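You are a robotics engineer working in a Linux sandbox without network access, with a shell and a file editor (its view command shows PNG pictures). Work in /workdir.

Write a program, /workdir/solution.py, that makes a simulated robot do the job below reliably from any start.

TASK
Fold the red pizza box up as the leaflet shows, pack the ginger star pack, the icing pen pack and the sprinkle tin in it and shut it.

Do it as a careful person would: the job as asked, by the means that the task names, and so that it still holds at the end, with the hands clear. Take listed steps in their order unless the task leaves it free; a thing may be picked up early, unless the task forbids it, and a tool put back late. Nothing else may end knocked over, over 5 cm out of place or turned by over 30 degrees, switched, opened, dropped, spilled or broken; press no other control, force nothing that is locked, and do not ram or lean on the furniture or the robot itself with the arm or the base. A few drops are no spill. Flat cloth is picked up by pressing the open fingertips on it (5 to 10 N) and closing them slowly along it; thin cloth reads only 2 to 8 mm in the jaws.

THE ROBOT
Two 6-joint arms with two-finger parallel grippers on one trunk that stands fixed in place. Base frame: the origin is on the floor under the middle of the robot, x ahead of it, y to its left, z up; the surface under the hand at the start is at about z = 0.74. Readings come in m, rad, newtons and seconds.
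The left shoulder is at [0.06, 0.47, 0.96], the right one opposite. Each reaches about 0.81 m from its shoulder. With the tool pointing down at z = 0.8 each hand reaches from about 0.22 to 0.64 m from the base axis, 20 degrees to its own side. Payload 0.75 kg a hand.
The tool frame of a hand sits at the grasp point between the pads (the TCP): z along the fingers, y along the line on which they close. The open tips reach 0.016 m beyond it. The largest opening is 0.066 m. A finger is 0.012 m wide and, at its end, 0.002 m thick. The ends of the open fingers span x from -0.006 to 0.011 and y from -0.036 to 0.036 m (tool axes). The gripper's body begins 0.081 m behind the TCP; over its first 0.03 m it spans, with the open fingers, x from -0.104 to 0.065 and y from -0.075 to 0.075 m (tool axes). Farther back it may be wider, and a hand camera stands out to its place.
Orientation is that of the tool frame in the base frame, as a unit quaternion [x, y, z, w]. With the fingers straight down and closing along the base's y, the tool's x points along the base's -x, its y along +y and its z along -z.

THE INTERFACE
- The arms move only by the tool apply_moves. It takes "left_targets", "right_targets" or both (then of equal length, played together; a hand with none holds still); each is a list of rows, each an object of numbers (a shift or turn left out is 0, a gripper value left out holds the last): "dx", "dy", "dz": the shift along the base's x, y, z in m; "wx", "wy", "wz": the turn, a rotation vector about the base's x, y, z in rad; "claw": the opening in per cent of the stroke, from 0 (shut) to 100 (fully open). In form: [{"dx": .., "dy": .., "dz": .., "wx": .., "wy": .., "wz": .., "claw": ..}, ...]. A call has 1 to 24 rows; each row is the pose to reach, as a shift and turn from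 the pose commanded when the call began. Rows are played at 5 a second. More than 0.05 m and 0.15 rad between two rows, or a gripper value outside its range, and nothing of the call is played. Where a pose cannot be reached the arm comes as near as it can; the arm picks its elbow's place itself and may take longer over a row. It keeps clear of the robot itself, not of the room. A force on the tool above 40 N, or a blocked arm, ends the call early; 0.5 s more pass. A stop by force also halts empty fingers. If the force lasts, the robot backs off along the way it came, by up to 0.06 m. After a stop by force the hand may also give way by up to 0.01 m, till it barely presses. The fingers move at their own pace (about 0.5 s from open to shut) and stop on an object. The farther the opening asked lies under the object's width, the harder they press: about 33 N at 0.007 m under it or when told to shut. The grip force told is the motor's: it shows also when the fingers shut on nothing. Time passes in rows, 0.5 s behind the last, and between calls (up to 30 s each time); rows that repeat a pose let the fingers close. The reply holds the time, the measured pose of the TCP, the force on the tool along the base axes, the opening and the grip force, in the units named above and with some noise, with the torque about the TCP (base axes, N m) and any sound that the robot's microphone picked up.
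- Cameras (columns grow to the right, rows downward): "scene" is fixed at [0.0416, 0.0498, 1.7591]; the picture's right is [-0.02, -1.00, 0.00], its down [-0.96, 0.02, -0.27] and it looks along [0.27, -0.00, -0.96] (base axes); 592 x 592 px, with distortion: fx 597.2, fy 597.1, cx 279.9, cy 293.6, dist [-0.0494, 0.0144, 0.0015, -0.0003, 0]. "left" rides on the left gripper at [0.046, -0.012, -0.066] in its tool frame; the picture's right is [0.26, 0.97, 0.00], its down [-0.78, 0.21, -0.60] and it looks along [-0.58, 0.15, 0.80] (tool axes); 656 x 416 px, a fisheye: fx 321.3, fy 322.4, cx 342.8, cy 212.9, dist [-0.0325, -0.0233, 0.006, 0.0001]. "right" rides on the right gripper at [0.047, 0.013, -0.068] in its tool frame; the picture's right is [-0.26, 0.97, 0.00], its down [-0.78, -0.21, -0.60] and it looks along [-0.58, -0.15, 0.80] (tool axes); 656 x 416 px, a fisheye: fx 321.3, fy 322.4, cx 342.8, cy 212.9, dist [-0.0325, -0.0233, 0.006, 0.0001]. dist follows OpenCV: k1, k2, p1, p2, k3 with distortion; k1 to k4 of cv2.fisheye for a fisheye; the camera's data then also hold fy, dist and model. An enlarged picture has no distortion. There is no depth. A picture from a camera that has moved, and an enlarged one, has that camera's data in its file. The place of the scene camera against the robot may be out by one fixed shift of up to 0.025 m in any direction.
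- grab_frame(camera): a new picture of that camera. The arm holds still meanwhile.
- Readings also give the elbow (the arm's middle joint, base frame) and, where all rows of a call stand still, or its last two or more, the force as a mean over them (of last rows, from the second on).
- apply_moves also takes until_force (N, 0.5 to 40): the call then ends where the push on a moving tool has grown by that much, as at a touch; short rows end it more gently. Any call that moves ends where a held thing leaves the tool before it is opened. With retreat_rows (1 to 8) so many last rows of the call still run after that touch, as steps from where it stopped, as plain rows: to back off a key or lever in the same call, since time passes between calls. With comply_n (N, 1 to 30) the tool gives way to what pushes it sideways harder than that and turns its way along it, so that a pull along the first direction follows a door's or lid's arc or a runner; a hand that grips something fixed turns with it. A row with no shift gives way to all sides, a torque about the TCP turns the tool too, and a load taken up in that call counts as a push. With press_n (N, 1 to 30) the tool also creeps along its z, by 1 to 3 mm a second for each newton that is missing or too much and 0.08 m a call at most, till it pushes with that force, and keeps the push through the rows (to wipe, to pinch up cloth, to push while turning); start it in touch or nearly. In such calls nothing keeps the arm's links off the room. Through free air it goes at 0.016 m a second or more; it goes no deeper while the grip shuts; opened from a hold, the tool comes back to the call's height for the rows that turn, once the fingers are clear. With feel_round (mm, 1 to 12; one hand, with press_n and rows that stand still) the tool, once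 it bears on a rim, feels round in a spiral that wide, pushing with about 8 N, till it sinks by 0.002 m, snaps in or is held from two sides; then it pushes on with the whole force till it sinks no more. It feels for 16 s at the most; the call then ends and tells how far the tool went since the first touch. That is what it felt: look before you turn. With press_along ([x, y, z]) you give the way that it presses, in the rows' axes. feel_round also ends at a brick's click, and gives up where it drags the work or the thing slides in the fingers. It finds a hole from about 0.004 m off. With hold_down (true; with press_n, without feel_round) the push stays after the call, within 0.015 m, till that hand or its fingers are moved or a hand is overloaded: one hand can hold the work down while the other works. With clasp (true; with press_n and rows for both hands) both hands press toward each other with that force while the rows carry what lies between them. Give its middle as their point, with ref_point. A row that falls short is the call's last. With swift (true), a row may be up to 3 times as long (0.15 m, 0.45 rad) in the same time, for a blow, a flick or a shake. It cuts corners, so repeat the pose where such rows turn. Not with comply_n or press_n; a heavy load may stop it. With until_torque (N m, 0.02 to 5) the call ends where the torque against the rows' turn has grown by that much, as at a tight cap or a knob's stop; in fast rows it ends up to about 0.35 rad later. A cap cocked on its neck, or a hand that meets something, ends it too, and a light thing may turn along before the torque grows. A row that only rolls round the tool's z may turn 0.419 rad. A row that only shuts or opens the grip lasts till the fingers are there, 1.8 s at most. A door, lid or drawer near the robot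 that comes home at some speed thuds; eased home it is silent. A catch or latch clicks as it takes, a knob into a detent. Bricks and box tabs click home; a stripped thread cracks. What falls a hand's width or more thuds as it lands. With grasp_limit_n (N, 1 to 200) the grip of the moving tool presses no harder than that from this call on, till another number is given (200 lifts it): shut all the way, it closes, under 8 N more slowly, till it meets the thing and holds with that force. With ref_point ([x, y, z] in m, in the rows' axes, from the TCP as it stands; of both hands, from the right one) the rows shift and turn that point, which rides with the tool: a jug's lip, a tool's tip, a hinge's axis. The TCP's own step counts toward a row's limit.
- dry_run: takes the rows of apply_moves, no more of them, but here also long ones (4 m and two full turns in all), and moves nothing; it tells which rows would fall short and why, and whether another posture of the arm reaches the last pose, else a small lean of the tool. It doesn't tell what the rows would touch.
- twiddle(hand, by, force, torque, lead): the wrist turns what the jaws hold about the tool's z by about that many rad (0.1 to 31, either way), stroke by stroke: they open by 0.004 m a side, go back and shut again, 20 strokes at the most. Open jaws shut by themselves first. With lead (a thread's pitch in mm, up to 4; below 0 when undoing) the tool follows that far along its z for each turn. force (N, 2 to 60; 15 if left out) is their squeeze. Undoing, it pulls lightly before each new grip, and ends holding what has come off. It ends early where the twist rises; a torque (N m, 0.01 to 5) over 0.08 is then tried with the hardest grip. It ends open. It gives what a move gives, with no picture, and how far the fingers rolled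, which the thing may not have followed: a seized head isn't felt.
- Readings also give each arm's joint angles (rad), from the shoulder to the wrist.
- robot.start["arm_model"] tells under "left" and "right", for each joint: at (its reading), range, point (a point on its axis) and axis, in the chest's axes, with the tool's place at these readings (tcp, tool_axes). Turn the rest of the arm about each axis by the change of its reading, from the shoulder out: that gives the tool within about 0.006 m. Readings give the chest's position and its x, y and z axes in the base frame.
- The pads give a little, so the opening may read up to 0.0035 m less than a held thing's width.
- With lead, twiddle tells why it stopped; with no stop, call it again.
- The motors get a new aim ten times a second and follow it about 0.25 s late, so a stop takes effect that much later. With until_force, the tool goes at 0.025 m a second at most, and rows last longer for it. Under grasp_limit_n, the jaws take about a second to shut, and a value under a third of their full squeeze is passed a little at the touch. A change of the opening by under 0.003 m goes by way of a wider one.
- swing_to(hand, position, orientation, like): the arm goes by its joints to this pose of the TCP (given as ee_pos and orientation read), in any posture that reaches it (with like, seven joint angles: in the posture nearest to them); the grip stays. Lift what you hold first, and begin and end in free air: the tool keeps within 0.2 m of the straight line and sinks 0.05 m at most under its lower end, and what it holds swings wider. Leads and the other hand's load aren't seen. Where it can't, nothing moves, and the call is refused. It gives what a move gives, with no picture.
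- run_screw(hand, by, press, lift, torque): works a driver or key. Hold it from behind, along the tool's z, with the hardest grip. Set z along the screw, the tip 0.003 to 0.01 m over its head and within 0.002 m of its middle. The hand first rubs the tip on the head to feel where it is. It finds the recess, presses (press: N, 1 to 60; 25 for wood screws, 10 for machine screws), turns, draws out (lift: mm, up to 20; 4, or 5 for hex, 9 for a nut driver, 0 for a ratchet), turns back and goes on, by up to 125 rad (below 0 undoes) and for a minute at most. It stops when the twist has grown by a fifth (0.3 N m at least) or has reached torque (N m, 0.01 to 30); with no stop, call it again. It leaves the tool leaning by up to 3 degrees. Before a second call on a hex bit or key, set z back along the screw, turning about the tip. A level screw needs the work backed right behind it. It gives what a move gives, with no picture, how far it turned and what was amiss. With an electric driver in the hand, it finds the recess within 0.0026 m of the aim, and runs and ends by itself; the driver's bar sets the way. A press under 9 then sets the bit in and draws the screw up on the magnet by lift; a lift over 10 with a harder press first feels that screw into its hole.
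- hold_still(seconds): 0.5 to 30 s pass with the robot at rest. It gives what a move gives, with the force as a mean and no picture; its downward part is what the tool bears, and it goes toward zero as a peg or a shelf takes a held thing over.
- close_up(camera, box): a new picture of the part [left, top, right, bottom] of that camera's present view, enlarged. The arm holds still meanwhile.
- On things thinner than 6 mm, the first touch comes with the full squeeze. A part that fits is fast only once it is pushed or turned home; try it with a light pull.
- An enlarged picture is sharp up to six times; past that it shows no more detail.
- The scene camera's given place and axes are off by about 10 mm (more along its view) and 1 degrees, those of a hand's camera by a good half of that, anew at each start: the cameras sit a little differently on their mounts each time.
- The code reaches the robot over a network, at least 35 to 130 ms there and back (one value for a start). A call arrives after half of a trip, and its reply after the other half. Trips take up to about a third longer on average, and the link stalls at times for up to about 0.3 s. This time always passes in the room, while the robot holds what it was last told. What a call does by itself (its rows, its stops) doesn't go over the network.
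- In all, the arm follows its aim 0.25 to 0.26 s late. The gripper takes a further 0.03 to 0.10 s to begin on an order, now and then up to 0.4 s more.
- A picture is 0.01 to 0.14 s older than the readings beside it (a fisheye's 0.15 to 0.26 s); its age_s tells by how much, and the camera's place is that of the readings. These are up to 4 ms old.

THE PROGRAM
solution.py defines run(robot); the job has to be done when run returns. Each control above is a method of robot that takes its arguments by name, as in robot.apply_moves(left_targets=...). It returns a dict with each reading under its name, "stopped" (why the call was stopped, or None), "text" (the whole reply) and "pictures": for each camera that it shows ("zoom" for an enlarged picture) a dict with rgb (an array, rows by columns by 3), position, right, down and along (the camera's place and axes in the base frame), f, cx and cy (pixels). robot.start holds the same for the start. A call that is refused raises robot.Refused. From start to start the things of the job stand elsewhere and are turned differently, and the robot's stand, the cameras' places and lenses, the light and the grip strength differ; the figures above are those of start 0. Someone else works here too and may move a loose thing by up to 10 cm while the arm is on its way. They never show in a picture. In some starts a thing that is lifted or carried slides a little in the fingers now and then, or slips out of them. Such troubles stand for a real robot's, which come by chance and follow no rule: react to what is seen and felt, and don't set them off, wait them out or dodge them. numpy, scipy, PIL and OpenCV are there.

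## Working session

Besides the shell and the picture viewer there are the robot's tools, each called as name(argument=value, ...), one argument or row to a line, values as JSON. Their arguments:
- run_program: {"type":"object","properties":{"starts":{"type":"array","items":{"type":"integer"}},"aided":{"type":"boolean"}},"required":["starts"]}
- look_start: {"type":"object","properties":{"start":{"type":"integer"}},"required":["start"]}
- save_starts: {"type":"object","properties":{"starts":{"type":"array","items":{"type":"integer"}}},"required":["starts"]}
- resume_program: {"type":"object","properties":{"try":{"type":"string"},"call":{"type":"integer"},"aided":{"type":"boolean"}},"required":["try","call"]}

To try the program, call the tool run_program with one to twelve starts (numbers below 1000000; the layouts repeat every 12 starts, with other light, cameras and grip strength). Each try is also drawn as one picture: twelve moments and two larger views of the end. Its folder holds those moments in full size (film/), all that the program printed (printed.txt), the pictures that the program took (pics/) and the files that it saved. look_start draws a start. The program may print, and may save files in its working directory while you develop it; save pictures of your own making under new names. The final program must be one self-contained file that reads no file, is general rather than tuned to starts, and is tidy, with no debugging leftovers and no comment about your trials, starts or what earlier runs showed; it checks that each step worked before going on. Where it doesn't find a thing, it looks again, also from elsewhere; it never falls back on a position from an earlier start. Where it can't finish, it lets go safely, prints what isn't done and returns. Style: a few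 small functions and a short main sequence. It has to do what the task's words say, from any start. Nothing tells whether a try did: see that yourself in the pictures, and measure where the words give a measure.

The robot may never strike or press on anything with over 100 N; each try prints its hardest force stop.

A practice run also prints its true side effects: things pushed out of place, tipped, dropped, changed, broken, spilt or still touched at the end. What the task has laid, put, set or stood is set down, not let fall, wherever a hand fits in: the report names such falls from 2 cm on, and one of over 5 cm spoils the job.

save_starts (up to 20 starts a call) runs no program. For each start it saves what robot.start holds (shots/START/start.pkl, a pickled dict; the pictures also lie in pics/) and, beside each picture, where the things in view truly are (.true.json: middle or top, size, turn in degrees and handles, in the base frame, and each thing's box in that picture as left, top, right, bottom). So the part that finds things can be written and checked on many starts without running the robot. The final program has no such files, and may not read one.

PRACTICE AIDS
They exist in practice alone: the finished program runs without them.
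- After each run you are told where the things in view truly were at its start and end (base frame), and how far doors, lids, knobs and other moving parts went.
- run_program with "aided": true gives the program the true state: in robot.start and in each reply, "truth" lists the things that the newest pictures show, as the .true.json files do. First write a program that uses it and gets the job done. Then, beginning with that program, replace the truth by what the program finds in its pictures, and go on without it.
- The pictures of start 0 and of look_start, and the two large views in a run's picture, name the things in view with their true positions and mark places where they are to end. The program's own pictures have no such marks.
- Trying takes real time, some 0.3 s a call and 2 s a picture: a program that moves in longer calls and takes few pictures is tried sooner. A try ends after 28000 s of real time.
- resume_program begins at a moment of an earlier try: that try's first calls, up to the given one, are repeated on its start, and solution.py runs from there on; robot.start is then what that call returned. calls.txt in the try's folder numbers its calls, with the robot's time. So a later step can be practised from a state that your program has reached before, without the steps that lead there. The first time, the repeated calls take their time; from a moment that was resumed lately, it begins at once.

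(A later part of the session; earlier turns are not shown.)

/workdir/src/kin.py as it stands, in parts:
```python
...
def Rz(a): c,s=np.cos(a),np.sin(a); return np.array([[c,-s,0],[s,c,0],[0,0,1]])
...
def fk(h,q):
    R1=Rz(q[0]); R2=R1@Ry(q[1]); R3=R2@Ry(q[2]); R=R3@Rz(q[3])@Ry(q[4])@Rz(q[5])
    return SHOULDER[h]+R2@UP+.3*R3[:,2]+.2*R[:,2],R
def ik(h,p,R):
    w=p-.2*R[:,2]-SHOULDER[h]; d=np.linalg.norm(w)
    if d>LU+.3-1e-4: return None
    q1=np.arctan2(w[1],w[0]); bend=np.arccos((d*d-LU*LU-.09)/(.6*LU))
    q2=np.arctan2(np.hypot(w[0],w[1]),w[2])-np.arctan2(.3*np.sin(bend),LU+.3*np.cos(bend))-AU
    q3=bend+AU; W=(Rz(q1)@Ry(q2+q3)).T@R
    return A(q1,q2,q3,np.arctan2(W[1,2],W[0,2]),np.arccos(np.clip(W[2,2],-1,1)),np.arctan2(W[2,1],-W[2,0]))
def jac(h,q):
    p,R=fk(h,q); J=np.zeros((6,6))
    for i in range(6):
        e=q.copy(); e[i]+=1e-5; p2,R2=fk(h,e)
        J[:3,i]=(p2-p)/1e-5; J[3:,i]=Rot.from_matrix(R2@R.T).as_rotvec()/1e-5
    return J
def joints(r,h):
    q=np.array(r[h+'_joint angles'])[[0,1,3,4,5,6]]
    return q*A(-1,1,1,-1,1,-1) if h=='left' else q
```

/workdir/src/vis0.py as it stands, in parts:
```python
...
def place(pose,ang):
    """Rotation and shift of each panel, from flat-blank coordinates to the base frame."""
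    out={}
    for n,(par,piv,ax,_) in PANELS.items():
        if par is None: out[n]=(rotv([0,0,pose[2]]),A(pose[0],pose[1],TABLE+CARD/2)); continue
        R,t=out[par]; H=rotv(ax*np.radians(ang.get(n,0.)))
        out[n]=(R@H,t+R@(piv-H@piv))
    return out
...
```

View /workdir/tmp/m.png

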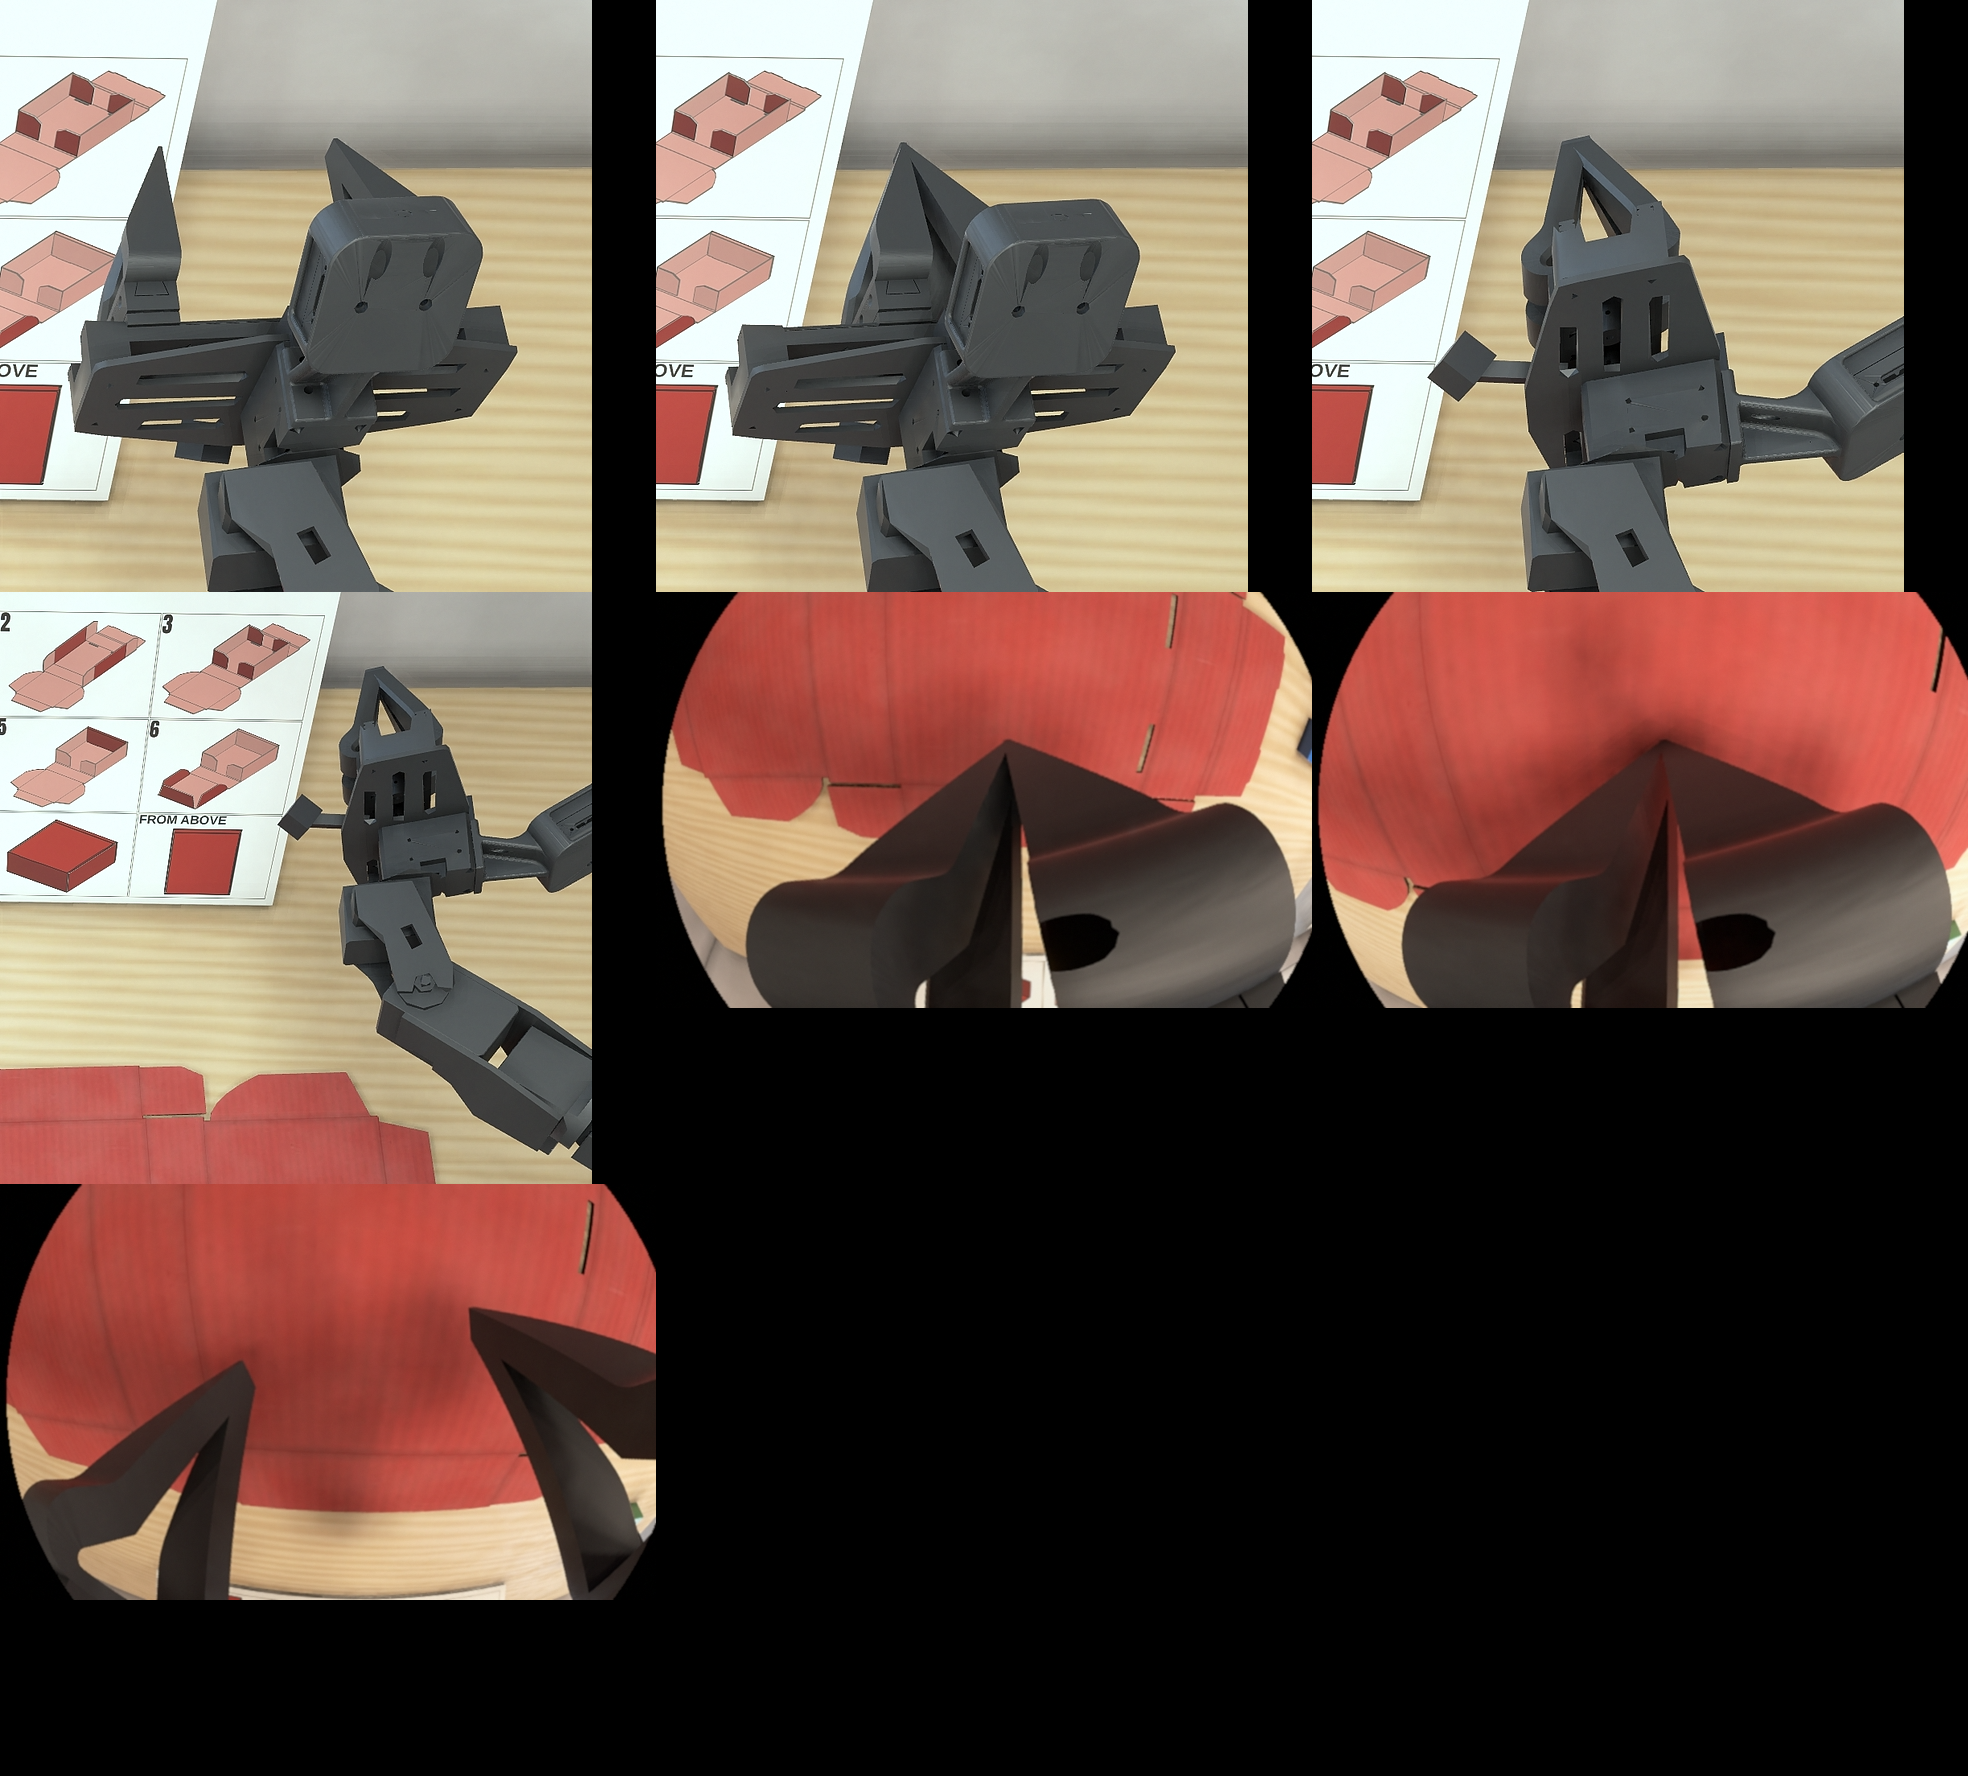

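```bash
cd /workdir; sed -i "s/e\['g'\]/e['r']/g" tmp/flatfit.py; python3 tmp/flatfit.py; python3 - <<'EOF'
import pickle
T,log=pickle.load(open('runs/006_start10/log.pkl','rb'))
print(log[0]['g'].keys(), log[0]['g']['text'][:300])
EOF
```

```text
10 r 107 0.01 tip [ 6.5 -1.7 -0.6] rot [-0.5  1.1  2.4] tool [ 0.1  1.6 -2.2] q [ 0.7  0.8  1.3  0.2  1.3 -0. ] dq [-11.  34. -60.  -6.  55. -43.]
10 r 118 0.10 tip [  6.2 -11.2  -2.9] rot [-0.1  0.8  2.4] tool [ 1.7  0.3 -1.9] q [0.7 0.9 1.  0.5 1.4 1.3] dq [-23.  25. -35.  -9.  49. -46.]
10 r 90 0.09 tip [10.1 -6.6  2.5] rot [0.3 3.  2.4] tool [-1.3  2.  -3. ] q [ 0.6  0.6  1.3 -0.2  1.4  0.2] dq [-34.  37. -75.  25.  63. -95.]
10 r 154 0.07 tip [ 8.5 -3.6  0.4] rot [-2.2  0.6  2. ] tool [ 0.2  1.8 -2.5] q [ 0.9  0.3  2.  -0.3  0.5  0.3] dq [ -22.   16.  -38.   37.   46. -100.]
10 r 181 0.30 tip [ 10.7 -12.6   0.5] rot [-2.3  0.4  1.8] tool [ 1.8 -0.4 -2.4] q [ 1.   0.5  1.6 -0.3  0.9  1.6] dq [-30.   4. -12.   1.  32. -72.]
10 r 174 0.38 tip [  9.6 -11.8  -0.3] rot [-1.5  0.8  2.2] tool [ 1.7  0.1 -2.2] q [ 0.9  0.6  1.4 -0.   1.1  1.4] dq [-28.  11. -20.  -5.  38. -65.]
10 r 169 0.45 tip [  6.8 -12.1   0.7] rot [-1.3  1.1  2.2] tool [ 1.6 -0.1 -2.2] q [ 0.7  0.8  1.  -0.   1.4  1.5] dq [-23.  16. -32.  -4.  44. -61.]
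10 r 157 0.15 tip [ 8.9 -3.3 -0.4] rot [-1.3  1.2  2.4] tool [ 0.6  1.7 -2.3] q [0.9 0.6 1.5 0.  1.1 0.3] dq [-18.  31. -53.  -4.  55. -56.]
10 r 144 0.40 tip [  5.5 -13.5   0. ] rot [-1.6  1.   2.1] tool [ 1.6 -0.6 -2.3] q [ 0.7  0.7  1.3 -0.1  1.   1.7] dq [-24.   5. -11.  -7.  34. -60.]
10 r 188 0.43 tip [ 9.7 -9.6 -0.7] rot [-1.5  1.   2.2] tool [ 1.6  0.6 -2.2] q [0.8 0.5 1.3 0.  1.2 1.1] dq [-26.  22. -37.  -4.  45. -64.]
10 r 87 0.05 tip [ 5.5 -3.4  6.7] rot [-0.6  1.8  2.9] tool [-0.3  1.9 -2.9] q [ 0.8  0.8  1.1 -0.   1.1  0.5] dq [-19.  17. -60.  26.  69. -83.]
10 r 173 0.47 tip [ 9.7 -9.7 -2.4] rot [-1.9  0.3  2.2] tool [ 1.7  0.4 -2.4] q [0.9 0.5 1.4 0.  0.8 1.2] dq [-26.  15. -25.   4.  40. -69.]
10 r 180 0.04 tip [ 5.7 -7.8 -2.6] rot [0.5 0.6 2.4] tool [ 0.9  1.2 -2.1] q [0.4 0.6 1.3 0.5 1.4 0.7] dq [-20.  33. -45.  -4.  46. -47.]
10 r 101 0.03 tip [ 9.7 -9.1  1.2] rot [-1.6  1.4  2. ] tool [ 1.9  0.4 -2.2] q [ 0.8  0.4  1.6 -0.1  1.3  1.2] dq [-25.  22. -36. -12.  43. -62.]
10 l 153 0.02 tip [ 4.3 -3.1 -8.8] rot [-2.1 -0.5  0.2] tool [2.  0.7 0. ] q [-1.   0.8  0.9 -0.1  1.3 -1.6] dq [  8.  -6.  44. -15. -72.  16.]
10 l 90 0.20 tip [-16.8 -16.1   6.9] rot [ 2.  -2.   4.1] tool [-4.5  1.8 -1.4] q [-1.   0.8  1.3  0.5  0.4 -0.3] dq [ -78.   18.  -59.  205.  119. -261.]
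10 l 54 0.06 tip [  3.5 -10.1  -5.1] rot [-1.9  1.7 -0.1] tool [ 2.5  0.1 -0.4] q [-0.9  0.9  1.   0.4  1.2 -0.3] dq [ 10.  40. -71. -51.  12.  34.]
10 l 121 0.04 tip [ 8.5  0.5 -6.6] rot [-1.5 -1.3  1.5] tool [ 2.3  0.5 -0.8] q [-0.9  0.6  1.5 -0.4  0.6 -1.7] dq [ 10.  10.  20. -29. -63.  25.]
10 l 37 0.33 tip [ 19.3  11.  -29.2] rot [-0.3  2.3  2.3] tool [-0.6  2.9 -1.5] q [-0.9  0.8  1.1  0.3  1.4 -1.2] dq [ 56.  81. -59. -32.  -8.  25.]
10 l 135 0.07 tip [10.9 -0.9 -3.1] rot [-1.6 -1.   1.2] tool [ 2.  -0.4 -1. ] q [-0.9  0.4  1.8 -0.2  0.4 -1.4] dq [ 16.  16.   2. -26. -50.  21.]
10 l 156 0.08 tip [ 4.9 -3.9 -8.4] rot [-2.2 -0.5  0.3] tool [2.1 0.7 0.1] q [-0.9  0.8  0.9 -0.2  1.4 -1.4] dq [  9.  -2.  35. -19. -65.  19.]
10 l 56 0.06 tip [  4.8  -6.6 -10. ] rot [-2.5  0.5  0.2] tool [ 2.5 -0.5 -0.2] q [-0.9  1.   0.8  0.2  1.5 -0.5] dq [ 11.  23. -19. -32. -34.   9.]
10 l 203 0.07 tip [ -1.3 -11.3  -8.7] rot [-2.1 -0.2  0.6] tool [ 0.6 -2.  -0.6] q [-0.9  0.5  1.7  0.   1.   0.3] dq [ -9.  20.  -1. -24. -49.  -6.]
10 l 61 0.08 tip [ 7.4  4.6 -4.5] rot [-2.4 -0.9  0.5] tool [ 1.8  1.4 -1.3] q [-0.7  0.5  1.7  0.3  0.5 -2.1] dq [ 25.   2.  29. -19. -74.  13.]
10 l 155 0.43 tip [  1.1 -11.3  -7.5] rot [-2.5  0.   0.7] tool [ 2.1 -1.4  0.1] q [-0.9  1.   0.8 -0.3  1.5 -0.3] dq [ -1.  22. -14. -29. -43.   8.]
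10 l 121 0.04 tip [ 5.1 -7.3 -8.2] rot [-2.4 -0.9  1. ] tool [ 2.6 -0.7  0. ] q [-0.8  0.8  1.1 -0.4  1.3 -0.8] dq [  4.   9.  15. -26. -63.  20.]
10 l 91 0.04 tip [ 2.6  1.4 -9.6] rot [-2.6 -1.2  0.4] tool [2.5 1.4 0.2] q [-0.7  0.6  1.2 -0.2  1.4 -1.6] dq [ 14. -21.  68. -22. -89.  28.]
10 l 93 0.08 tip [ 3.   2.3 -9.2] rot [-2.4 -0.9  0.4] tool [ 1.9  1.8 -0. ] q [-0.8  0.7  1.3 -0.1  1.3 -1.8] dq [ 16. -15.  59. -21. -82.  25.]
0 r 139 0.11 tip [ 2.9  2.  -4.2] rot [ 1.3 -0.3  1.2] tool [-0.6 -0.8 -1.5] q [0.8 0.6 1.6 0.2 1.1 0. ] dq [ -6.   8.   2.  11. -23. -39.]
0 r 128 0.44 tip [-1.9  0.6 -2.8] rot [1.8 0.5 1.1] tool [-0.3  1.5 -1.6] q [0.8 0.7 1.4 0.6 1.2 1.3] dq [ -7.   5.  12.  30.  -8. -53.]
0 r 89 0.39 tip [ 5.6 -5.6 -0.5] rot [2.8 1.9 1.9] tool [-3.1  0.1 -2.3] q [ 0.7  0.4  1.6 -0.1  1.3  0.3] dq [-43.  -9.   9.  47. -22. -95.]
0 r 172 0.08 tip [ 0.8 -1.3 -4.8] rot [0.7 0.6 0.9] tool [-0.3  0.9 -0.8] q [0.8 0.4 1.8 0.1 0.9 1.3] dq [-12.   8.   7.  26. -14. -44.]
0 r 94 0.12 tip [ 3.1 -3.7 -0.3] rot [3.1 0.2 2.1] tool [-2.  -2.4 -2.1] q [ 0.7  0.4  1.7 -0.1  1.2 -0. ] dq [-30. -27.  39.  36. -57. -78.]
0 r 250 0.39 tip [ 3.5  3.6 -4.8] rot [ 1.6 -0.   1.2] tool [-0.7 -0.6 -1.8] q [ 0.8  0.3  1.7  0.3  1.4 -0. ] dq [ -6.  15.  -5.  12. -18. -43.]
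0 r 142 0.06 tip [ 5.4  4.6 -4. ] rot [ 0.8 -0.8  0.9] tool [ 0.3 -1.1 -0.8] q [ 0.7  0.3  2.  -0.1  0.8 -0.3] dq [ -2.  16.  -8.   1. -29. -16.]
0 r 139 0.19 tip [ 2.3 -0.7 -3.6] rot [0.8 0.9 1. ] tool [-0.6  1.  -1. ] q [ 0.8  0.2  2.  -0.   1.   1. ] dq [-19.  10.   0.  26. -11. -50.]
0 r 190 0.04 tip [-4.7 -0.8 -2.4] rot [1.5 1.1 1.5] tool [ 0.3  2.  -1.3] q [ 0.9  0.5  1.3 -0.1  1.2  2.1] dq [ -8. -18.  39.  36. -34. -43.]
dict_keys(['stopped', 'text', 'taken', 'truth']) taken
```

```bash
cd /workdir
cat > src/base1.py <<'EOF'
import numpy as np, cv2, pickle
from scipy.spatial.transform import Rotation as Rot
np.set_printoptions(precision=4,suppress=True,linewidth=200)
A=lambda *a: np.array(a,float)
def unit(v): v=np.asarray(v,float); return v/np.linalg.norm(v)
def frame(z,y):
    z=unit(z); y=unit(y-z*np.dot(y,z)); return np.stack([np.cross(y,z),y,z],1)
def rot(axis,deg): return Rot.from_rotvec(unit(axis)*np.radians(deg)).as_matrix()
EX,EY,EZ=np.eye(3)
DOWN=frame(-EZ,EY)
LOG=open('log.txt','w')
def log(*a): print(*a,file=LOG,flush=True)
EOF
cat > src/bot1.py <<'EOF'
SLACK=A(6,13,13,6,5,6)/1e3
KP=A(100,240,240,30,70,15)
TIP=A(.0025,0,.014)
class Bot:
    def __init__(s,robot):
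        s.r=robot; s.last=robot.start
        s.cmd={h:s.pose(h) for h in('left','right')}
        s.q={h:s.qnow(h) for h in s.cmd}; s.lead={h:np.zeros(6) for h in s.cmd}
        s.claw={h:round(min(100,s.last[h+'_grip_width']/.00066)) for h in s.cmd}; s.F={h:np.zeros(3) for h in s.cmd}
        s.scene=robot.start.get('pictures',{}).get('scene') or robot.grab_frame(camera='scene')['pictures']['scene']
    def pose(s,h): return np.array(s.last[h+'_ee_pos']),Rot.from_quat(s.last[h+'_orientation']).as_matrix()
    def tip(s,h): p,R=s.pose(h); return p+R@TIP
    def qnow(s,h):
        q=ik(h,*s.pose(h)); return joints(s.last,h) if q is None else q
    def force(s,h): return np.array(s.last[h+'_ft_force'])
    def path(s,h,way,step,turn):
        p,R=fk(h,s.q[h]); p=p+R@TIP; c=s.claw[h]; F=s.F[h]; out=[]; q0=s.q[h]; lead=s.lead[h]
        for w in way:
            P=np.asarray(w.get('p',p),float); Q=w.get('R',R); C=w.get('c',c); G=np.asarray(w.get('F',np.zeros(3)),float)
            v=Rot.from_matrix(Q@R.T).as_rotvec()
            n=max(w.get('n',1),int(np.ceil(max(np.linalg.norm(P-p)/step,np.linalg.norm(v)/turn))))
            for i in range(1,n+1):
                Ri=Rot.from_rotvec(v*i/n).as_matrix()@R; pi=p+(P-p)*i/n
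                q=ik(h,pi-Ri@TIP,Ri)
                if q is None: raise RuntimeError(f'unreachable {h} {pi}')
                lead=np.clip(lead+(q-q0)*6,-SLACK,SLACK); q0=q; Fi=F+(G-F)*i/n
                tau=jac(h,q).T@np.r_[Fi,np.cross(Ri@TIP,Fi)]
                out.append((fk(h,q+lead+tau/KP),c+(C-c)*i/n,q,lead,Fi))
            p,R,c,F=P,Q,C,G
        return out
    def move(s,left=None,right=None,step=.03,turn=.1,free=False,**kw):
        P={h:s.path(h,w,step,turn) for h,w in(('left',left),('right',right)) if w}
        n=max(map(len,P.values()))
        for h in P: P[h]+=[P[h][-1]]*(n-len(P[h]))
        for i in range(0,n,24):
            a={}
            for h in P:
                p0,R0=s.cmd[h]
                a[h+'_targets']=[dict(zip(('dx','dy','dz','wx','wy','wz','claw'),map(float,[*(p-p0),*Rot.from_matrix(R@R0.T).as_rotvec(),c]))) for (p,R),c,*_ in P[h][i:i+24]]
            s.last=s.r.apply_moves(**a,**kw)
            odd=[k for k in s.last if 'hand' in k or 'sound' in k or 'heard' in k]
            if odd: log('ODD',[(k,s.last[k]) for k in odd])
            for h in P: s.cmd[h],s.claw[h],s.q[h],s.lead[h],s.F[h]=P[h][i:i+24][-1]
            if s.last['stopped']:
                log('STOP',s.last['stopped'][:90])
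                for h in P: s.cmd[h]=s.pose(h); s.q[h]=s.qnow(h); s.lead[h]=np.zeros(6); s.F[h]=np.zeros(3)
                break
        if free:
            for h in P: s.q[h]=s.qnow(h); s.cmd[h]=fk(h,s.q[h]+s.lead[h])
        return s.last
    def go(s,h,p,R,c=None,**kw):
        w=dict(p=p,R=R)
        if c is not None: w['c']=c
        for k in range(3):
            s.move(**{h:[w]},free=True,**kw)
            if np.linalg.norm(s.tip(h)-p)<.0015: break
    def show(s,h,tag=''):
        p,R=fk(h,s.q[h]); R2=s.pose(h)[1]
        log(tag,h[0],'tip',(s.tip(h)*1e3).round(1),'err',((s.tip(h)-p-R@TIP)*1e3).round(1),'dR',np.degrees(Rot.from_matrix(R2@R.T).as_rotvec()).round(1),'F',s.force(h),'w %.1f'%(s.last[h+'_grip_width']*1e3))
    def zoom(s,P,half):
        c=s.scene
        d=np.asarray(P)-c['position']; z=d@c['along']
        u=c['cx']+c['f']*(d@c['right'])/z; v=c['cy']+c['f']*(d@c['down'])/z; k=c['f']*half/z
        return s.r.close_up(camera='scene',box=[int(np.clip(x,0,592)) for x in(u-k,v-k,u+k,v+k)])
def truth(r): return {t['name'].replace('red pizza box ',''):t for t in r['truth']}
SHORT={'left side':'side+','right side':'side-','left front ear':'fear+','right front ear':'fear-','left back ear':'bear+','right back ear':'bear-','front wall':'front','wall top':'top','inner wall':'inner','back wall':'back','lid':'lid','lid flap':'flap','left lid wing':'wing+','right lid wing':'wing-'}
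def angles(r): return {SHORT[n]:t['now'] for n,t in truth(r).items() if n in SHORT}
def state(r):
    T=truth(r); b=T.get('red pizza box',{})
    return str((b.get('centre'),b.get('yaw'),b.get('tilt')))+' '+' '.join(f'{k}={v:.0f}' for k,v in sorted(angles(r).items()) if abs(v)>.7)
def boxframe(r):
    T=truth(r); c=np.array(T['red pizza box']['centre']); c[2]=.74
    v=np.array(T['front wall']['pivot'])-T['back wall']['pivot']; a=np.arctan2(-v[0],v[1])
    return c,Rz(a)
EOF
cat > src/e3.py <<'EOF'
def run(robot):
    b=Bot(robot); c,B=boxframe(robot.start); W=lambda x,y,z: c+B@A(x,y,z)/1e3
    X,Y=B[:,0],B[:,1]
    b.go('right',W(-20,-100,150),DOWN,0); b.show('right')
    RL=frame(-EZ-Y*.7+X*.1,X)
    b.go('left',W(-10,60,60),RL,0); b.show('left')
    b.go('left',W(-10,60,15),RL); b.show('left')
    for F in(3,6,10,15,20):
        b.move(left=[dict(p=W(-10,60,3),F=-F*EZ)]); b.show('left',F)
    for d in(X,Y):
      for F in(4,8,-4,-8,0):
        b.move(left=[dict(p=W(-10,60,3),F=-20*EZ+F*d)]); b.show('left',F)
    log(state(b.zoom(W(0,0,0),.2)))
    # near side
    R=frame(-EZ+X*.45+Y*.35,X)
    b.go('right',W(-150,-30,60),R); b.show('right')
    b.go('right',W(-150,-30,12),R); b.show('right')
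    b.move(right=[dict(p=W(-150,-30,0),F=-3*EZ,n=3)]); b.show('right','down')
    z0=(b.tip('right')[2]-.74)*1e3
    b.move(right=[dict(p=W(-135,-30,z0),F=-2*EZ+X*2,n=3)]); b.show('right','edge')
    b.move(right=[dict(p=W(-135,-30,z0),F=-1*EZ+X*7,n=3)]); b.show('right','push')
    log(state(b.zoom(W(-100,-30,0),.1))); robot.grab_frame(camera='right')
    for a,F in((5,7),(10,7),(20,6),(30,5),(45,3),(60,2)):
        t=np.radians(a); d=-X*np.cos(t)+EZ*np.sin(t)
        b.move(right=[dict(p=W(-81.5,-30,z0)+d*.053,F=-d*F,n=2)]); b.show('right',a)
        log(state(b.zoom(W(-100,-30,0),.1)))
        if a in(10,30): robot.grab_frame(camera='right')
    b.move(right=[dict(p=W(-150,-30,40))]); log(state(b.zoom(W(-100,-30,0),.1)))
    b.go('right',W(-150,-30,10),R)
    for x in(-100,-82,-70,-55,-45):
        b.move(right=[dict(p=W(-125,-30,20)),dict(p=W(x,-30,28))],step=.01); b.show('right',x); log(state(b.zoom(W(-100,-30,0),.1)))
        b.move(right=[dict(p=W(-140,-30,20))],step=.015); log('  released',state(b.zoom(W(-100,-30,0),.1)))
    for t in(5,20,30):
        robot.hold_still(seconds=t); log('wait',t,state(b.zoom(W(-100,-30,0),.1)))
EOF
cat src/base1.py src/kin.py src/bot1.py src/e3.py > solution.py
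cat > last.sh <<'EOF'
#!/bin/bash
# newest run folder
ls -dt /workdir/runs/*/ | head -${1:-1}
EOF
chmod +x last.sh
```

```text
(no output)
```

run_program(
  starts=[24],
  aided=true,
)

```text
start 24: the program ran to its end; ended at 118 s after 78 calls; force stops 0; side effects: kit box is still touched; picture: runs/007_start24/film.png
truly, at the start (base frame, m): red pizza box middle [0.315, -0.044, 0.741], turned -179.0 degrees; ginger star pack middle [0.548, 0.277, 0.753], turned -11.0 degrees; red pizza box inside top [0.315, -0.046, 0.743], turned -179.0 degrees; icing pen pack middle [0.316, 0.277, 0.75], turned -98.0 degrees; sprinkle tin middle [0.231, 0.228, 0.753], turned -39.0 degrees; red pizza box left side middle [0.423, -0.041, 0.741], turned to -0.0 degrees (shut 90.0, open 0.0); red pizza box front wall middle [0.312, 0.069, 0.741], turned to -0.0 degrees (shut 90.0, open 0.0); red pizza box left front ear middle [0.42, 0.071, 0.741], turned to -0.0 degrees (shut 90.0, open 0.0); red pizza box wall top middle [0.311, 0.099, 0.741], turned to -0.0 degrees (shut 90.0, open 0.0); red pizza box back wall middle [0.317, -0.157, 0.741], turned to -0.0 degrees (shut 90.0, open 0.0); red pizza box right side middle [0.206, -0.046, 0.741], turned to -0.0 degrees (shut 90.0, open 0.0); red pizza box left back ear middle [0.425, -0.154, 0.741], turned to 0.0 degrees (shut 90.0, open 0.0); red pizza box inner wall middle [0.311, 0.129, 0.741], turned to -0.0 degrees (shut 90.0, open 0.0); red pizza box right front ear middle [0.204, 0.066, 0.741], turned to -0.0 degrees (shut 90.0, open 0.0); red pizza box right back ear middle [0.209, -0.159, 0.741], turned to 0.0 degrees (shut 90.0, open 0.0); red pizza box lid middle [0.32, -0.265, 0.741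], turned to 0.0 degrees (shut 90.0, open 0.0)
truly, at the end (base frame, m): red pizza box middle [0.319, -0.049, 0.741], turned -179.0 degrees; ginger star pack middle [0.548, 0.277, 0.753], turned -11.0 degrees; red pizza box inside top [0.319, -0.051, 0.743], turned -179.0 degrees; icing pen pack middle [0.316, 0.277, 0.75], turned -98.0 degrees; sprinkle tin middle [0.231, 0.228, 0.753], turned -39.0 degrees; red pizza box front wall middle [0.317, 0.064, 0.742], turned to 0.1 degrees (shut 90.0, open 0.0); red pizza box wall top middle [0.317, 0.094, 0.742], turned to -0.0 degrees (shut 90.0, open 0.0); red pizza box right front ear middle [0.209, 0.061, 0.742], turned to 0.0 degrees (shut 90.0, open 0.0); red pizza box inner wall middle [0.316, 0.123, 0.742], turned to -0.0 degrees (shut 90.0, open 0.0); red pizza box right side middle [0.211, -0.051, 0.742], turned to 0.1 degrees (shut 90.0, open 0.0); red pizza box right back ear middle [0.213, -0.164, 0.742], turned to 0.0 degrees (shut 90.0, open 0.0); red pizza box left front ear middle [0.425, 0.065, 0.742], turned to 0.0 degrees (shut 90.0, open 0.0); red pizza box left side middle [0.427, -0.048, 0.742], turned to 0.1 degrees (shut 90.0, open 0.0); red pizza box back wall middle [0.321, -0.163, 0.741], turned to 0.0 degrees (shut 90.0, open 0.0); red pizza box right lid wing middle [0.225, -0.276, 0.742], turned to 0.1 degrees (shut 90.0, open 0.0); red pizza box left back ear middle [0.429, -0.16, 0.742], turned to -0.0 degrees (shut 90.0, open 0.0)
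truly, parts that move: red pizza box left side turns from 90 (shut) to 0 (open) degrees: -0 at the start, -0 to 0.1 on the way, 0.1 at the end; red pizza box front wall turns from 90 (shut) to 0 (open) degrees: -0 at the start, -0 to 0.1 on the way, 0.1 at the end; red pizza box left front ear turns from 90 (shut) to 0 (open) degrees: -0 at the start, -0 to -0 on the way, 0 at the end; red pizza box wall top turns from 90 (shut) to 0 (open) degrees: -0 at the start, -0 to -0 on the way, -0 at the end; red pizza box back wall turns from 90 (shut) to 0 (open) degrees: -0 at the start, -0 to 0.1 on the way, 0 at the end; red pizza box right side turns from 90 (shut) to 0 (open) degrees: -0 at the start, -0 to 0.1 on the way, 0.1 at the end; red pizza box left back ear turns from 90 (shut) to 0 (open) degrees: 0 at the start, 0 to 0 on the way, -0 at the end; red pizza box inner wall turns from 90 (shut) to 0 (open) degrees: -0 at the start, -0 to -0 on the way, -0 at the end
```

```bash
cd /workdir; d=$(./last.sh); cat $d/log.txt; ls $d/pics | grep png | tr '\n' ' '
```

```text
 r tip [ 296.3 -146.7  886.3] err [-0. -0.  0.] dR [-0.  0. -0.] F [ 1.8  3.1 -0.8] w 0.0
 l tip [304.   15.4 799.2] err [-0. -0. -0.] dR [0. 0. 0.] F [-3.2  4.4  1.8] w 0.0
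 l tip [303.4  15.3 755.4] err [-0. -0. -0.] dR [-0.  0. -0.] F [-2.5  2.4  2.8] w 0.0
3 l tip [305.2  12.5 752.8] err [ 1.2 -3.3  9.8] dR [-0.8 -0.3 -0.2] F [-6.5  8.  17.9] w 0.0
6 l tip [305.9  11.3 752.8] err [ 2.  -4.5  9.8] dR [-0.9 -0.3 -0. ] F [-6.8  6.1 18.7] w 0.0
10 l tip [306.3  10.7 752.7] err [ 2.4 -5.1  9.7] dR [-1.  -0.5 -0.3] F [-6.1  6.2 20.8] w 0.0
15 l tip [306.3  10.5 752.6] err [ 2.4 -5.4  9.6] dR [-1.1 -0.6 -0.4] F [-4.3  6.1 25.8] w 0.0
20 l tip [306.3  10.4 752.5] err [ 2.4 -5.4  9.5] dR [-1.2 -0.6 -0.5] F [-6.   7.3 32.4] w 0.0
4 l tip [306.5  10.5 752.4] err [ 2.5 -5.3  9.4] dR [-1.3 -0.7 -0.3] F [-8.7  8.9 32.2] w 0.0
8 l tip [307.2  10.4 752.2] err [ 3.3 -5.4  9.2] dR [-1.  -1.  -0.3] F [-11.7   6.   29. ] w 0.0
-4 l tip [307.4  10.  752.4] err [ 3.4 -5.8  9.4] dR [-1.  -0.7 -0.1] F [ 1.4  2.  25.9] w 0.0
-8 l tip [307.3   9.9 752.5] err [ 3.3 -6.   9.5] dR [-1.1 -0.8 -0.3] F [ 4.8  1.9 28.8] w 0.0
0 l tip [307.5   9.9 752.3] err [ 3.5 -5.9  9.3] dR [-1.3 -0.8 -0.3] F [-4.5  6.4 29.8] w 0.0
4 l tip [307.5  10.  752.2] err [ 3.5 -5.8  9.2] dR [-1.2 -0.8 -0.4] F [-4.7  0.9 29.7] w 0.0
8 l tip [307.5  10.2 752.2] err [ 3.6 -5.7  9.2] dR [-1.1 -0.9 -0.4] F [-3.3 -4.6 26.9] w 0.0
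-4 l tip [307.5  10.1 752.4] err [ 3.5 -5.7  9.4] dR [-1.1 -0.7 -0.3] F [-3.4  5.3 25.9] w 0.0
-8 l tip [307.7   9.5 752.8] err [ 3.7 -6.3  9.8] dR [-1.  -0.5 -0. ] F [-3.   9.2 26.8] w 0.0
0 l tip [307.7   9.6 752.5] err [ 3.7 -6.2  9.5] dR [-1.1 -0.7 -0.3] F [-5.   4.8 29.4] w 0.0
([0.319, -0.049, 0.741], -179.0, 0) 
ODD [('right hand out of reach, approached as far as the arm can', 'row 14 (row 14: joint 6 at its end (1 is at the shoulder); short by 0.007 m and 0.052 rad)')]
ODD [('right hand out of reach, approached as far as the arm can', 'row 1 (row 1: joint 6 at its end (1 is at the shoulder); short by 0.015 m and 0.07 rad)')]
ODD [('right hand out of reach, approached as far as the arm can', 'row 1 (row 1: joint 6 at its end (1 is at the shoulder); short by 0.016 m and 0.07 rad)')]
 r tip [193.1 -94.8 820.1] err [-0.  0. -0.] dR [0. 0. 0.] F [0.3 0.  2.5] w 0.0
ODD [('right hand out of reach, approached as far as the arm can', 'row 1 (row 1: joint 6 at its end (1 is at the shoulder); short by 0.026 m and 0.07 rad)')]
ODD [('right hand out of reach, approached as far as the arm can', 'row 1 (row 1: joint 6 at its end (1 is at the shoulder); short by 0.026 m and 0.07 rad)')]
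ODD [('right hand out of reach, approached as far as the arm can', 'row 1 (row 1: joint 6 at its end (1 is at the shoulder); short by 0.026 m and 0.07 rad)')]
 r tip [193.  -95.  819.8] err [-0. -0. -0.] dR [0. 0. 0.] F [0.6 0.5 2.8] w 0.0
ODD [('right hand out of reach, approached as far as the arm can', "row 1 (row 1: the arm would meet the robot's body; short by 0.03 m and 0.017 rad)")]
down r tip [192.9 -95.1 819.9] err [ 27.4 -18.5  79.9] dR [ 0.  0. -0.] F [0.4 0.4 2.4] w 0.0
edge r tip [211.2 -97.6 899. ] err [ 30.6 -21.3  79.1] dR [-0.5  0.  -1.5] F [-1.   0.1 -3.2] w 0.0
push r tip [220.3 -98.2 902.5] err [ 39.7 -21.9  82.6] dR [-0.4 -0.7 -2. ] F [-0.5 -0.7 -3.2] w 0.0
([0.319, -0.049, 0.741], -179.0, 0) 
5 r tip [222.5 -98.1 907. ] err [ 41.2 -21.8  82.5] dR [-0.5 -0.8 -1.9] F [-0.7  0.  -3.2] w 0.0
([0.319, -0.049, 0.741], -179.0, 0) 
10 r tip [222.9 -98.8 909.9] err [ 41.  -22.5  80.9] dR [-0.7 -0.8 -1.7] F [-0.3 -0.1 -3.2] w 0.0
([0.319, -0.049, 0.741], -179.0, 0) 
20 r tip [221.5 -97.8 917.8] err [ 37.3 -21.6  79.8] dR [-1.  -0.5 -1.2] F [-1.3  0.2 -3.3] w 0.0
([0.319, -0.049, 0.741], -179.0, 0) 
30 r tip [223.2 -97.5 926.1] err [ 35.1 -21.3  79.7] dR [-1.  -0.5 -1.2] F [-0.7  0.4 -3.1] w 0.0
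([0.319, -0.049, 0.741], -179.0, 0) 
45 r tip [227.2 -96.5 937. ] err [ 30.7 -20.4  79.6] dR [-0.8  0.  -1.2] F [-0.7  0.4 -3.1] w 0.0
([0.319, -0.049, 0.741], -179.0, 0) 
60 r tip [237.  -95.4 945.5] err [ 29.4 -19.5  79.7] dR [-0.6  0.1 -1. ] F [-1.   0.2 -3.1] w 0.0
([0.319, -0.049, 0.741], -179.0, 0) 
([0.319, -0.049, 0.741], -179.0, 0) 
ODD [('right hand out of reach, approached as far as the arm can', 'row 2 (row 2: joint 6 at its end (1 is at the shoulder); short by 0.01 m and 0.105 rad)')]
ODD [('right hand out of reach, approached as far as the arm can', 'row 1 (row 1: joint 6 at its end (1 is at the shoulder); short by 0.025 m and 0.07 rad)')]
ODD [('right hand out of reach, approached as far as the arm can', 'row 1 (row 1: joint 6 at its end (1 is at the shoulder); short by 0.03 m and 0.052 rad)')]
ODD [('right hand out of reach, approached as far as the arm can', 'row 3 (row 3: joint 6 at its end (1 is at the shoulder); short by 0.011 m and 0.017 rad)')]
-100 r tip [189.5 -97.1 825.3] err [-26.1 -21.3  57.3] dR [-0.4  1.   0.7] F [-1.6 -2.6  1. ] w 0.0
([0.319, -0.049, 0.741], -179.0, 0) 
ODD [('right hand out of reach, approached as far as the arm can', "row 1 (row 1: the arm would meet the robot's body; short by 0.018 m and 0.017 rad)")]
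  released ([0.319, -0.049, 0.741], -179.0, 0) 
-82 r tip [245.2 -88.5 834.1] err [ 11.7 -13.1  66.1] dR [1.1 1.8 0.7] F [-3.2 -4.6  0.5] w 0.0
([0.319, -0.049, 0.741], -179.0, 0) 
  released ([0.319, -0.049, 0.741], -179.0, 0) 
-70 r tip [257.6 -88.2 834.9] err [ 12.1 -13.   66.9] dR [1.  2.2 0.1] F [-2.7 -4.2 -0.1] w 0.0
([0.319, -0.049, 0.741], -179.0, 0) 
  released ([0.319, -0.049, 0.741], -179.0, 0) 
-55 r tip [272.8 -90.  833.5] err [ 12.3 -15.1  65.5] dR [0.7 1.8 0.7] F [-1.9 -4.   0.3] w 0.0
([0.319, -0.049, 0.741], -179.0, 0) 
  released ([0.319, -0.049, 0.741], -179.0, 0) 
-45 r tip [282.4 -89.4 833.4] err [ 11.9 -14.7  65.4] dR [0.6 1.9 0.5] F [-2.1 -4.9  1. ] w 0.0
([0.319, -0.049, 0.741], -179.0, 0) 
  released ([0.319, -0.049, 0.741], -179.0, 0) 
wait 5 ([0.319, -0.049, 0.741], -179.0, 0) 
wait 20 ([0.319, -0.049, 0.741], -179.0, 0) 
wait 30 ([0.319, -0.049, 0.741], -179.0, 0) 
000_left.png 000_right.png 000_scene.png 025_zoom.png 037_zoom.png 038_right.png 040_zoom.png 042_zoom.png 043_right.png 045_zoom.png 048_zoom.png 049_right.png 051_zoom.png 053_zoom.png 055_zoom.png 061_zoom.png 063_zoom.png 065_zoom.png 068_zoom.png 070_zoom.png 072_zoom.png 075_zoom.png 077_zoom.png 079_zoom.png 082_zoom.png 085_zoom.png 088_zoom.png 091_zoom.png 
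```

```bash
cd /workdir
cat >> src/bot1.py <<'EOF'
def touch(b,h,p,d,F=5,reach=.03):
    """Go along d from p until the tip is held up; returns the tip's read place."""
    for k in range(1,int(reach/.004)+1):
        b.move(**{h:[dict(p=p+d*.004*k)]})
        if (p+d*.004*k-b.tip(h))@d>.003: break
    return b.tip(h)
EOF
cat > src/e3.py <<'EOF'
def run(robot):
    b=Bot(robot); c,B=boxframe(robot.start); W=lambda x,y,z: c+B@A(x,y,z)/1e3
    X,Y=B[:,0],B[:,1]
    b.go('right',W(-100,-150,150),frame(-EZ,-X),0); b.show('right')
    RL=frame(-EZ-Y*.8+X*.3,X)
    b.go('left',W(10,65,60),RL,0); b.show('left')
    b.go('left',W(10,65,22),RL); b.show('left')
    p=touch(b,'left',b.tip('left'),-EZ); b.move(left=[dict(p=p,F=-18*EZ)]); b.show('left')
    R=frame(-EZ+X*.5+Y*.3,-X)
    b.go('right',W(-155,-40,60),R); b.show('right')
    b.go('right',W(-155,-40,20),R); b.show('right')
    p=touch(b,'right',b.tip('right'),-EZ); b.show('right','down')
    b.move(right=[dict(p=p)]); p=touch(b,'right',p,X,reach=.05); b.show('right','edge')
    b.move(right=[dict(p=p,F=X*7,n=2)]); b.show('right','push')
    log(state(b.zoom(W(-100,-30,0),.1))); robot.grab_frame(camera='right')
    o=p+X*.053
    for a,F in((5,7),(10,7),(20,6),(30,5),(45,3),(60,2)):
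        t=np.radians(a); d=-X*np.cos(t)+EZ*np.sin(t)
        b.move(right=[dict(p=o+d*.053,F=-d*F,n=2)]); b.show('right',a)
        log(state(b.zoom(W(-100,-30,0),.1)))
        if a in(10,30): robot.grab_frame(camera='right')
    b.move(right=[dict(p=o-X*.07+EZ*.04)]); log(state(b.zoom(W(-100,-30,0),.1)))
    b.go('right',o-X*.07+EZ*.006,R)
    for x in(-18,0,12,26,36):
        b.move(right=[dict(p=o-X*.045+EZ*.012),dict(p=o+X*x/1e3+EZ*.028)],step=.01); b.show('right',x); log(state(b.zoom(W(-100,-30,0),.1)))
        b.move(right=[dict(p=o-X*.06+EZ*.012)],step=.015); log('  released',state(b.zoom(W(-100,-30,0),.1)))
    for t in(5,20,30):
        robot.hold_still(seconds=t); log('wait',t,state(b.zoom(W(-100,-30,0),.1)))
EOF
cat src/base1.py src/kin.py src/bot1.py src/e3.py > solution.py
```

```text
(no output)
```

run_program(
  starts=[10],
  aided=true,
)

```text
start 10: the program ran to its end; ended at 121 s after 78 calls; force stops 0; side effects: kit box is still touched; picture: runs/008_start10/film.png
truly, at the start (base frame, m): red pizza box middle [0.398, -0.049, 0.741], turned -174.0 degrees; ginger star pack middle [0.539, 0.25, 0.753], turned 175.0 degrees; red pizza box inside top [0.398, -0.05, 0.743], turned -174.0 degrees; icing pen pack middle [0.408, 0.267, 0.75], turned -91.0 degrees; sprinkle tin middle [0.32, 0.227, 0.753], turned 15.0 degrees; red pizza box right side middle [0.291, -0.06, 0.741], turned to -0.0 degrees (shut 90.0, open 0.0); red pizza box front wall middle [0.387, 0.064, 0.741], turned to -0.0 degrees (shut 90.0, open 0.0); red pizza box right front ear middle [0.279, 0.052, 0.741], turned to -0.0 degrees (shut 90.0, open 0.0); red pizza box back wall middle [0.41, -0.161, 0.741], turned to -0.0 degrees (shut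 90.0, open 0.0); red pizza box right back ear middle [0.302, -0.172, 0.741], turned to 0.0 degrees (shut 90.0, open 0.0); red pizza box wall top middle [0.384, 0.094, 0.741], turned to -0.0 degrees (shut 90.0, open 0.0); red pizza box left side middle [0.506, -0.038, 0.741], turned to -0.0 degrees (shut 90.0, open 0.0); red pizza box inner wall middle [0.381, 0.123, 0.741], turned to -0.0 degrees (shut 90.0, open 0.0); red pizza box left front ear middle [0.494, 0.074, 0.741], turned to -0.0 degrees (shut 90.0, open 0.0); red pizza box left back ear middle [0.517, -0.15, 0.741], turned to 0.0 degrees (shut 90.0, open 0.0); red pizza box lid middle [0.421, -0.269, 0.741], turned to 0.0 degrees (shut 90.0, open 0.0)
truly, at the end (base frame, m): red pizza box middle [0.398, -0.048, 0.741], turned -174.0 degrees; ginger star pack middle [0.539, 0.25, 0.753], turned 175.0 degrees; red pizza box inside top [0.398, -0.049, 0.743], turned -174.0 degrees; icing pen pack middle [0.408, 0.267, 0.75], turned -91.0 degrees; sprinkle tin middle [0.32, 0.227, 0.753], turned 15.0 degrees; red pizza box front wall middle [0.386, 0.065, 0.741], turned to 0.0 degrees (shut 90.0, open 0.0); red pizza box wall top middle [0.383, 0.095, 0.742], turned to -0.0 degrees (shut 90.0, open 0.0); red pizza box inner wall middle [0.38, 0.124, 0.742], turned to -0.0 degrees (shut 90.0, open 0.0); red pizza box right back ear middle [0.302, -0.171, 0.742], turned to -0.0 degrees (shut 90.0, open 0.0); red pizza box right side middle [0.29, -0.059, 0.742], turned to 0.0 degrees (shut 90.0, open 0.0); red pizza box left front ear middle [0.494, 0.076, 0.741], turned to 0.0 degrees (shut 90.0, open 0.0); red pizza box right front ear middle [0.279, 0.053, 0.741], turned to 0.0 degrees (shut 90.0, open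 0.0); red pizza box left side middle [0.505, -0.036, 0.741], turned to 0.0 degrees (shut 90.0, open 0.0); red pizza box back wall middle [0.41, -0.16, 0.742], turned to -0.0 degrees (shut 90.0, open 0.0); red pizza box right lid wing middle [0.324, -0.281, 0.742], turned to -0.0 degrees (shut 90.0, open 0.0); red pizza box lid middle [0.421, -0.268, 0.742], turned to 0.0 degrees (shut 90.0, open 0.0)
truly, parts that move: red pizza box right side turns from 90 (shut) to 0 (open) degrees: -0 at the start, -0 to -0 on the way, 0 at the end; red pizza box front wall turns from 90 (shut) to 0 (open) degrees: -0 at the start, -0 to -0 on the way, 0 at the end; red pizza box right front ear turns from 90 (shut) to 0 (open) degrees: -0 at the start, -0 to -0 on the way, 0 at the end; red pizza box back wall turns from 90 (shut) to 0 (open) degrees: -0 at the start, -0 to -0 on the way, -0 at the end; red pizza box right back ear turns from 90 (shut) to 0 (open) degrees: 0 at the start, 0 to 0 on the way, -0 at the end; red pizza box wall top turns from 90 (shut) to 0 (open) degrees: -0 at the start, -0 to -0 on the way, -0 at the end; red pizza box left side turns from 90 (shut) to 0 (open) degrees: -0 at the start, -0 to -0 on the way, 0 at the end; red pizza box inner wall turns from 90 (shut) to 0 (open) degrees: -0 at the start, -0 to -0 on the way, -0 at the end
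```

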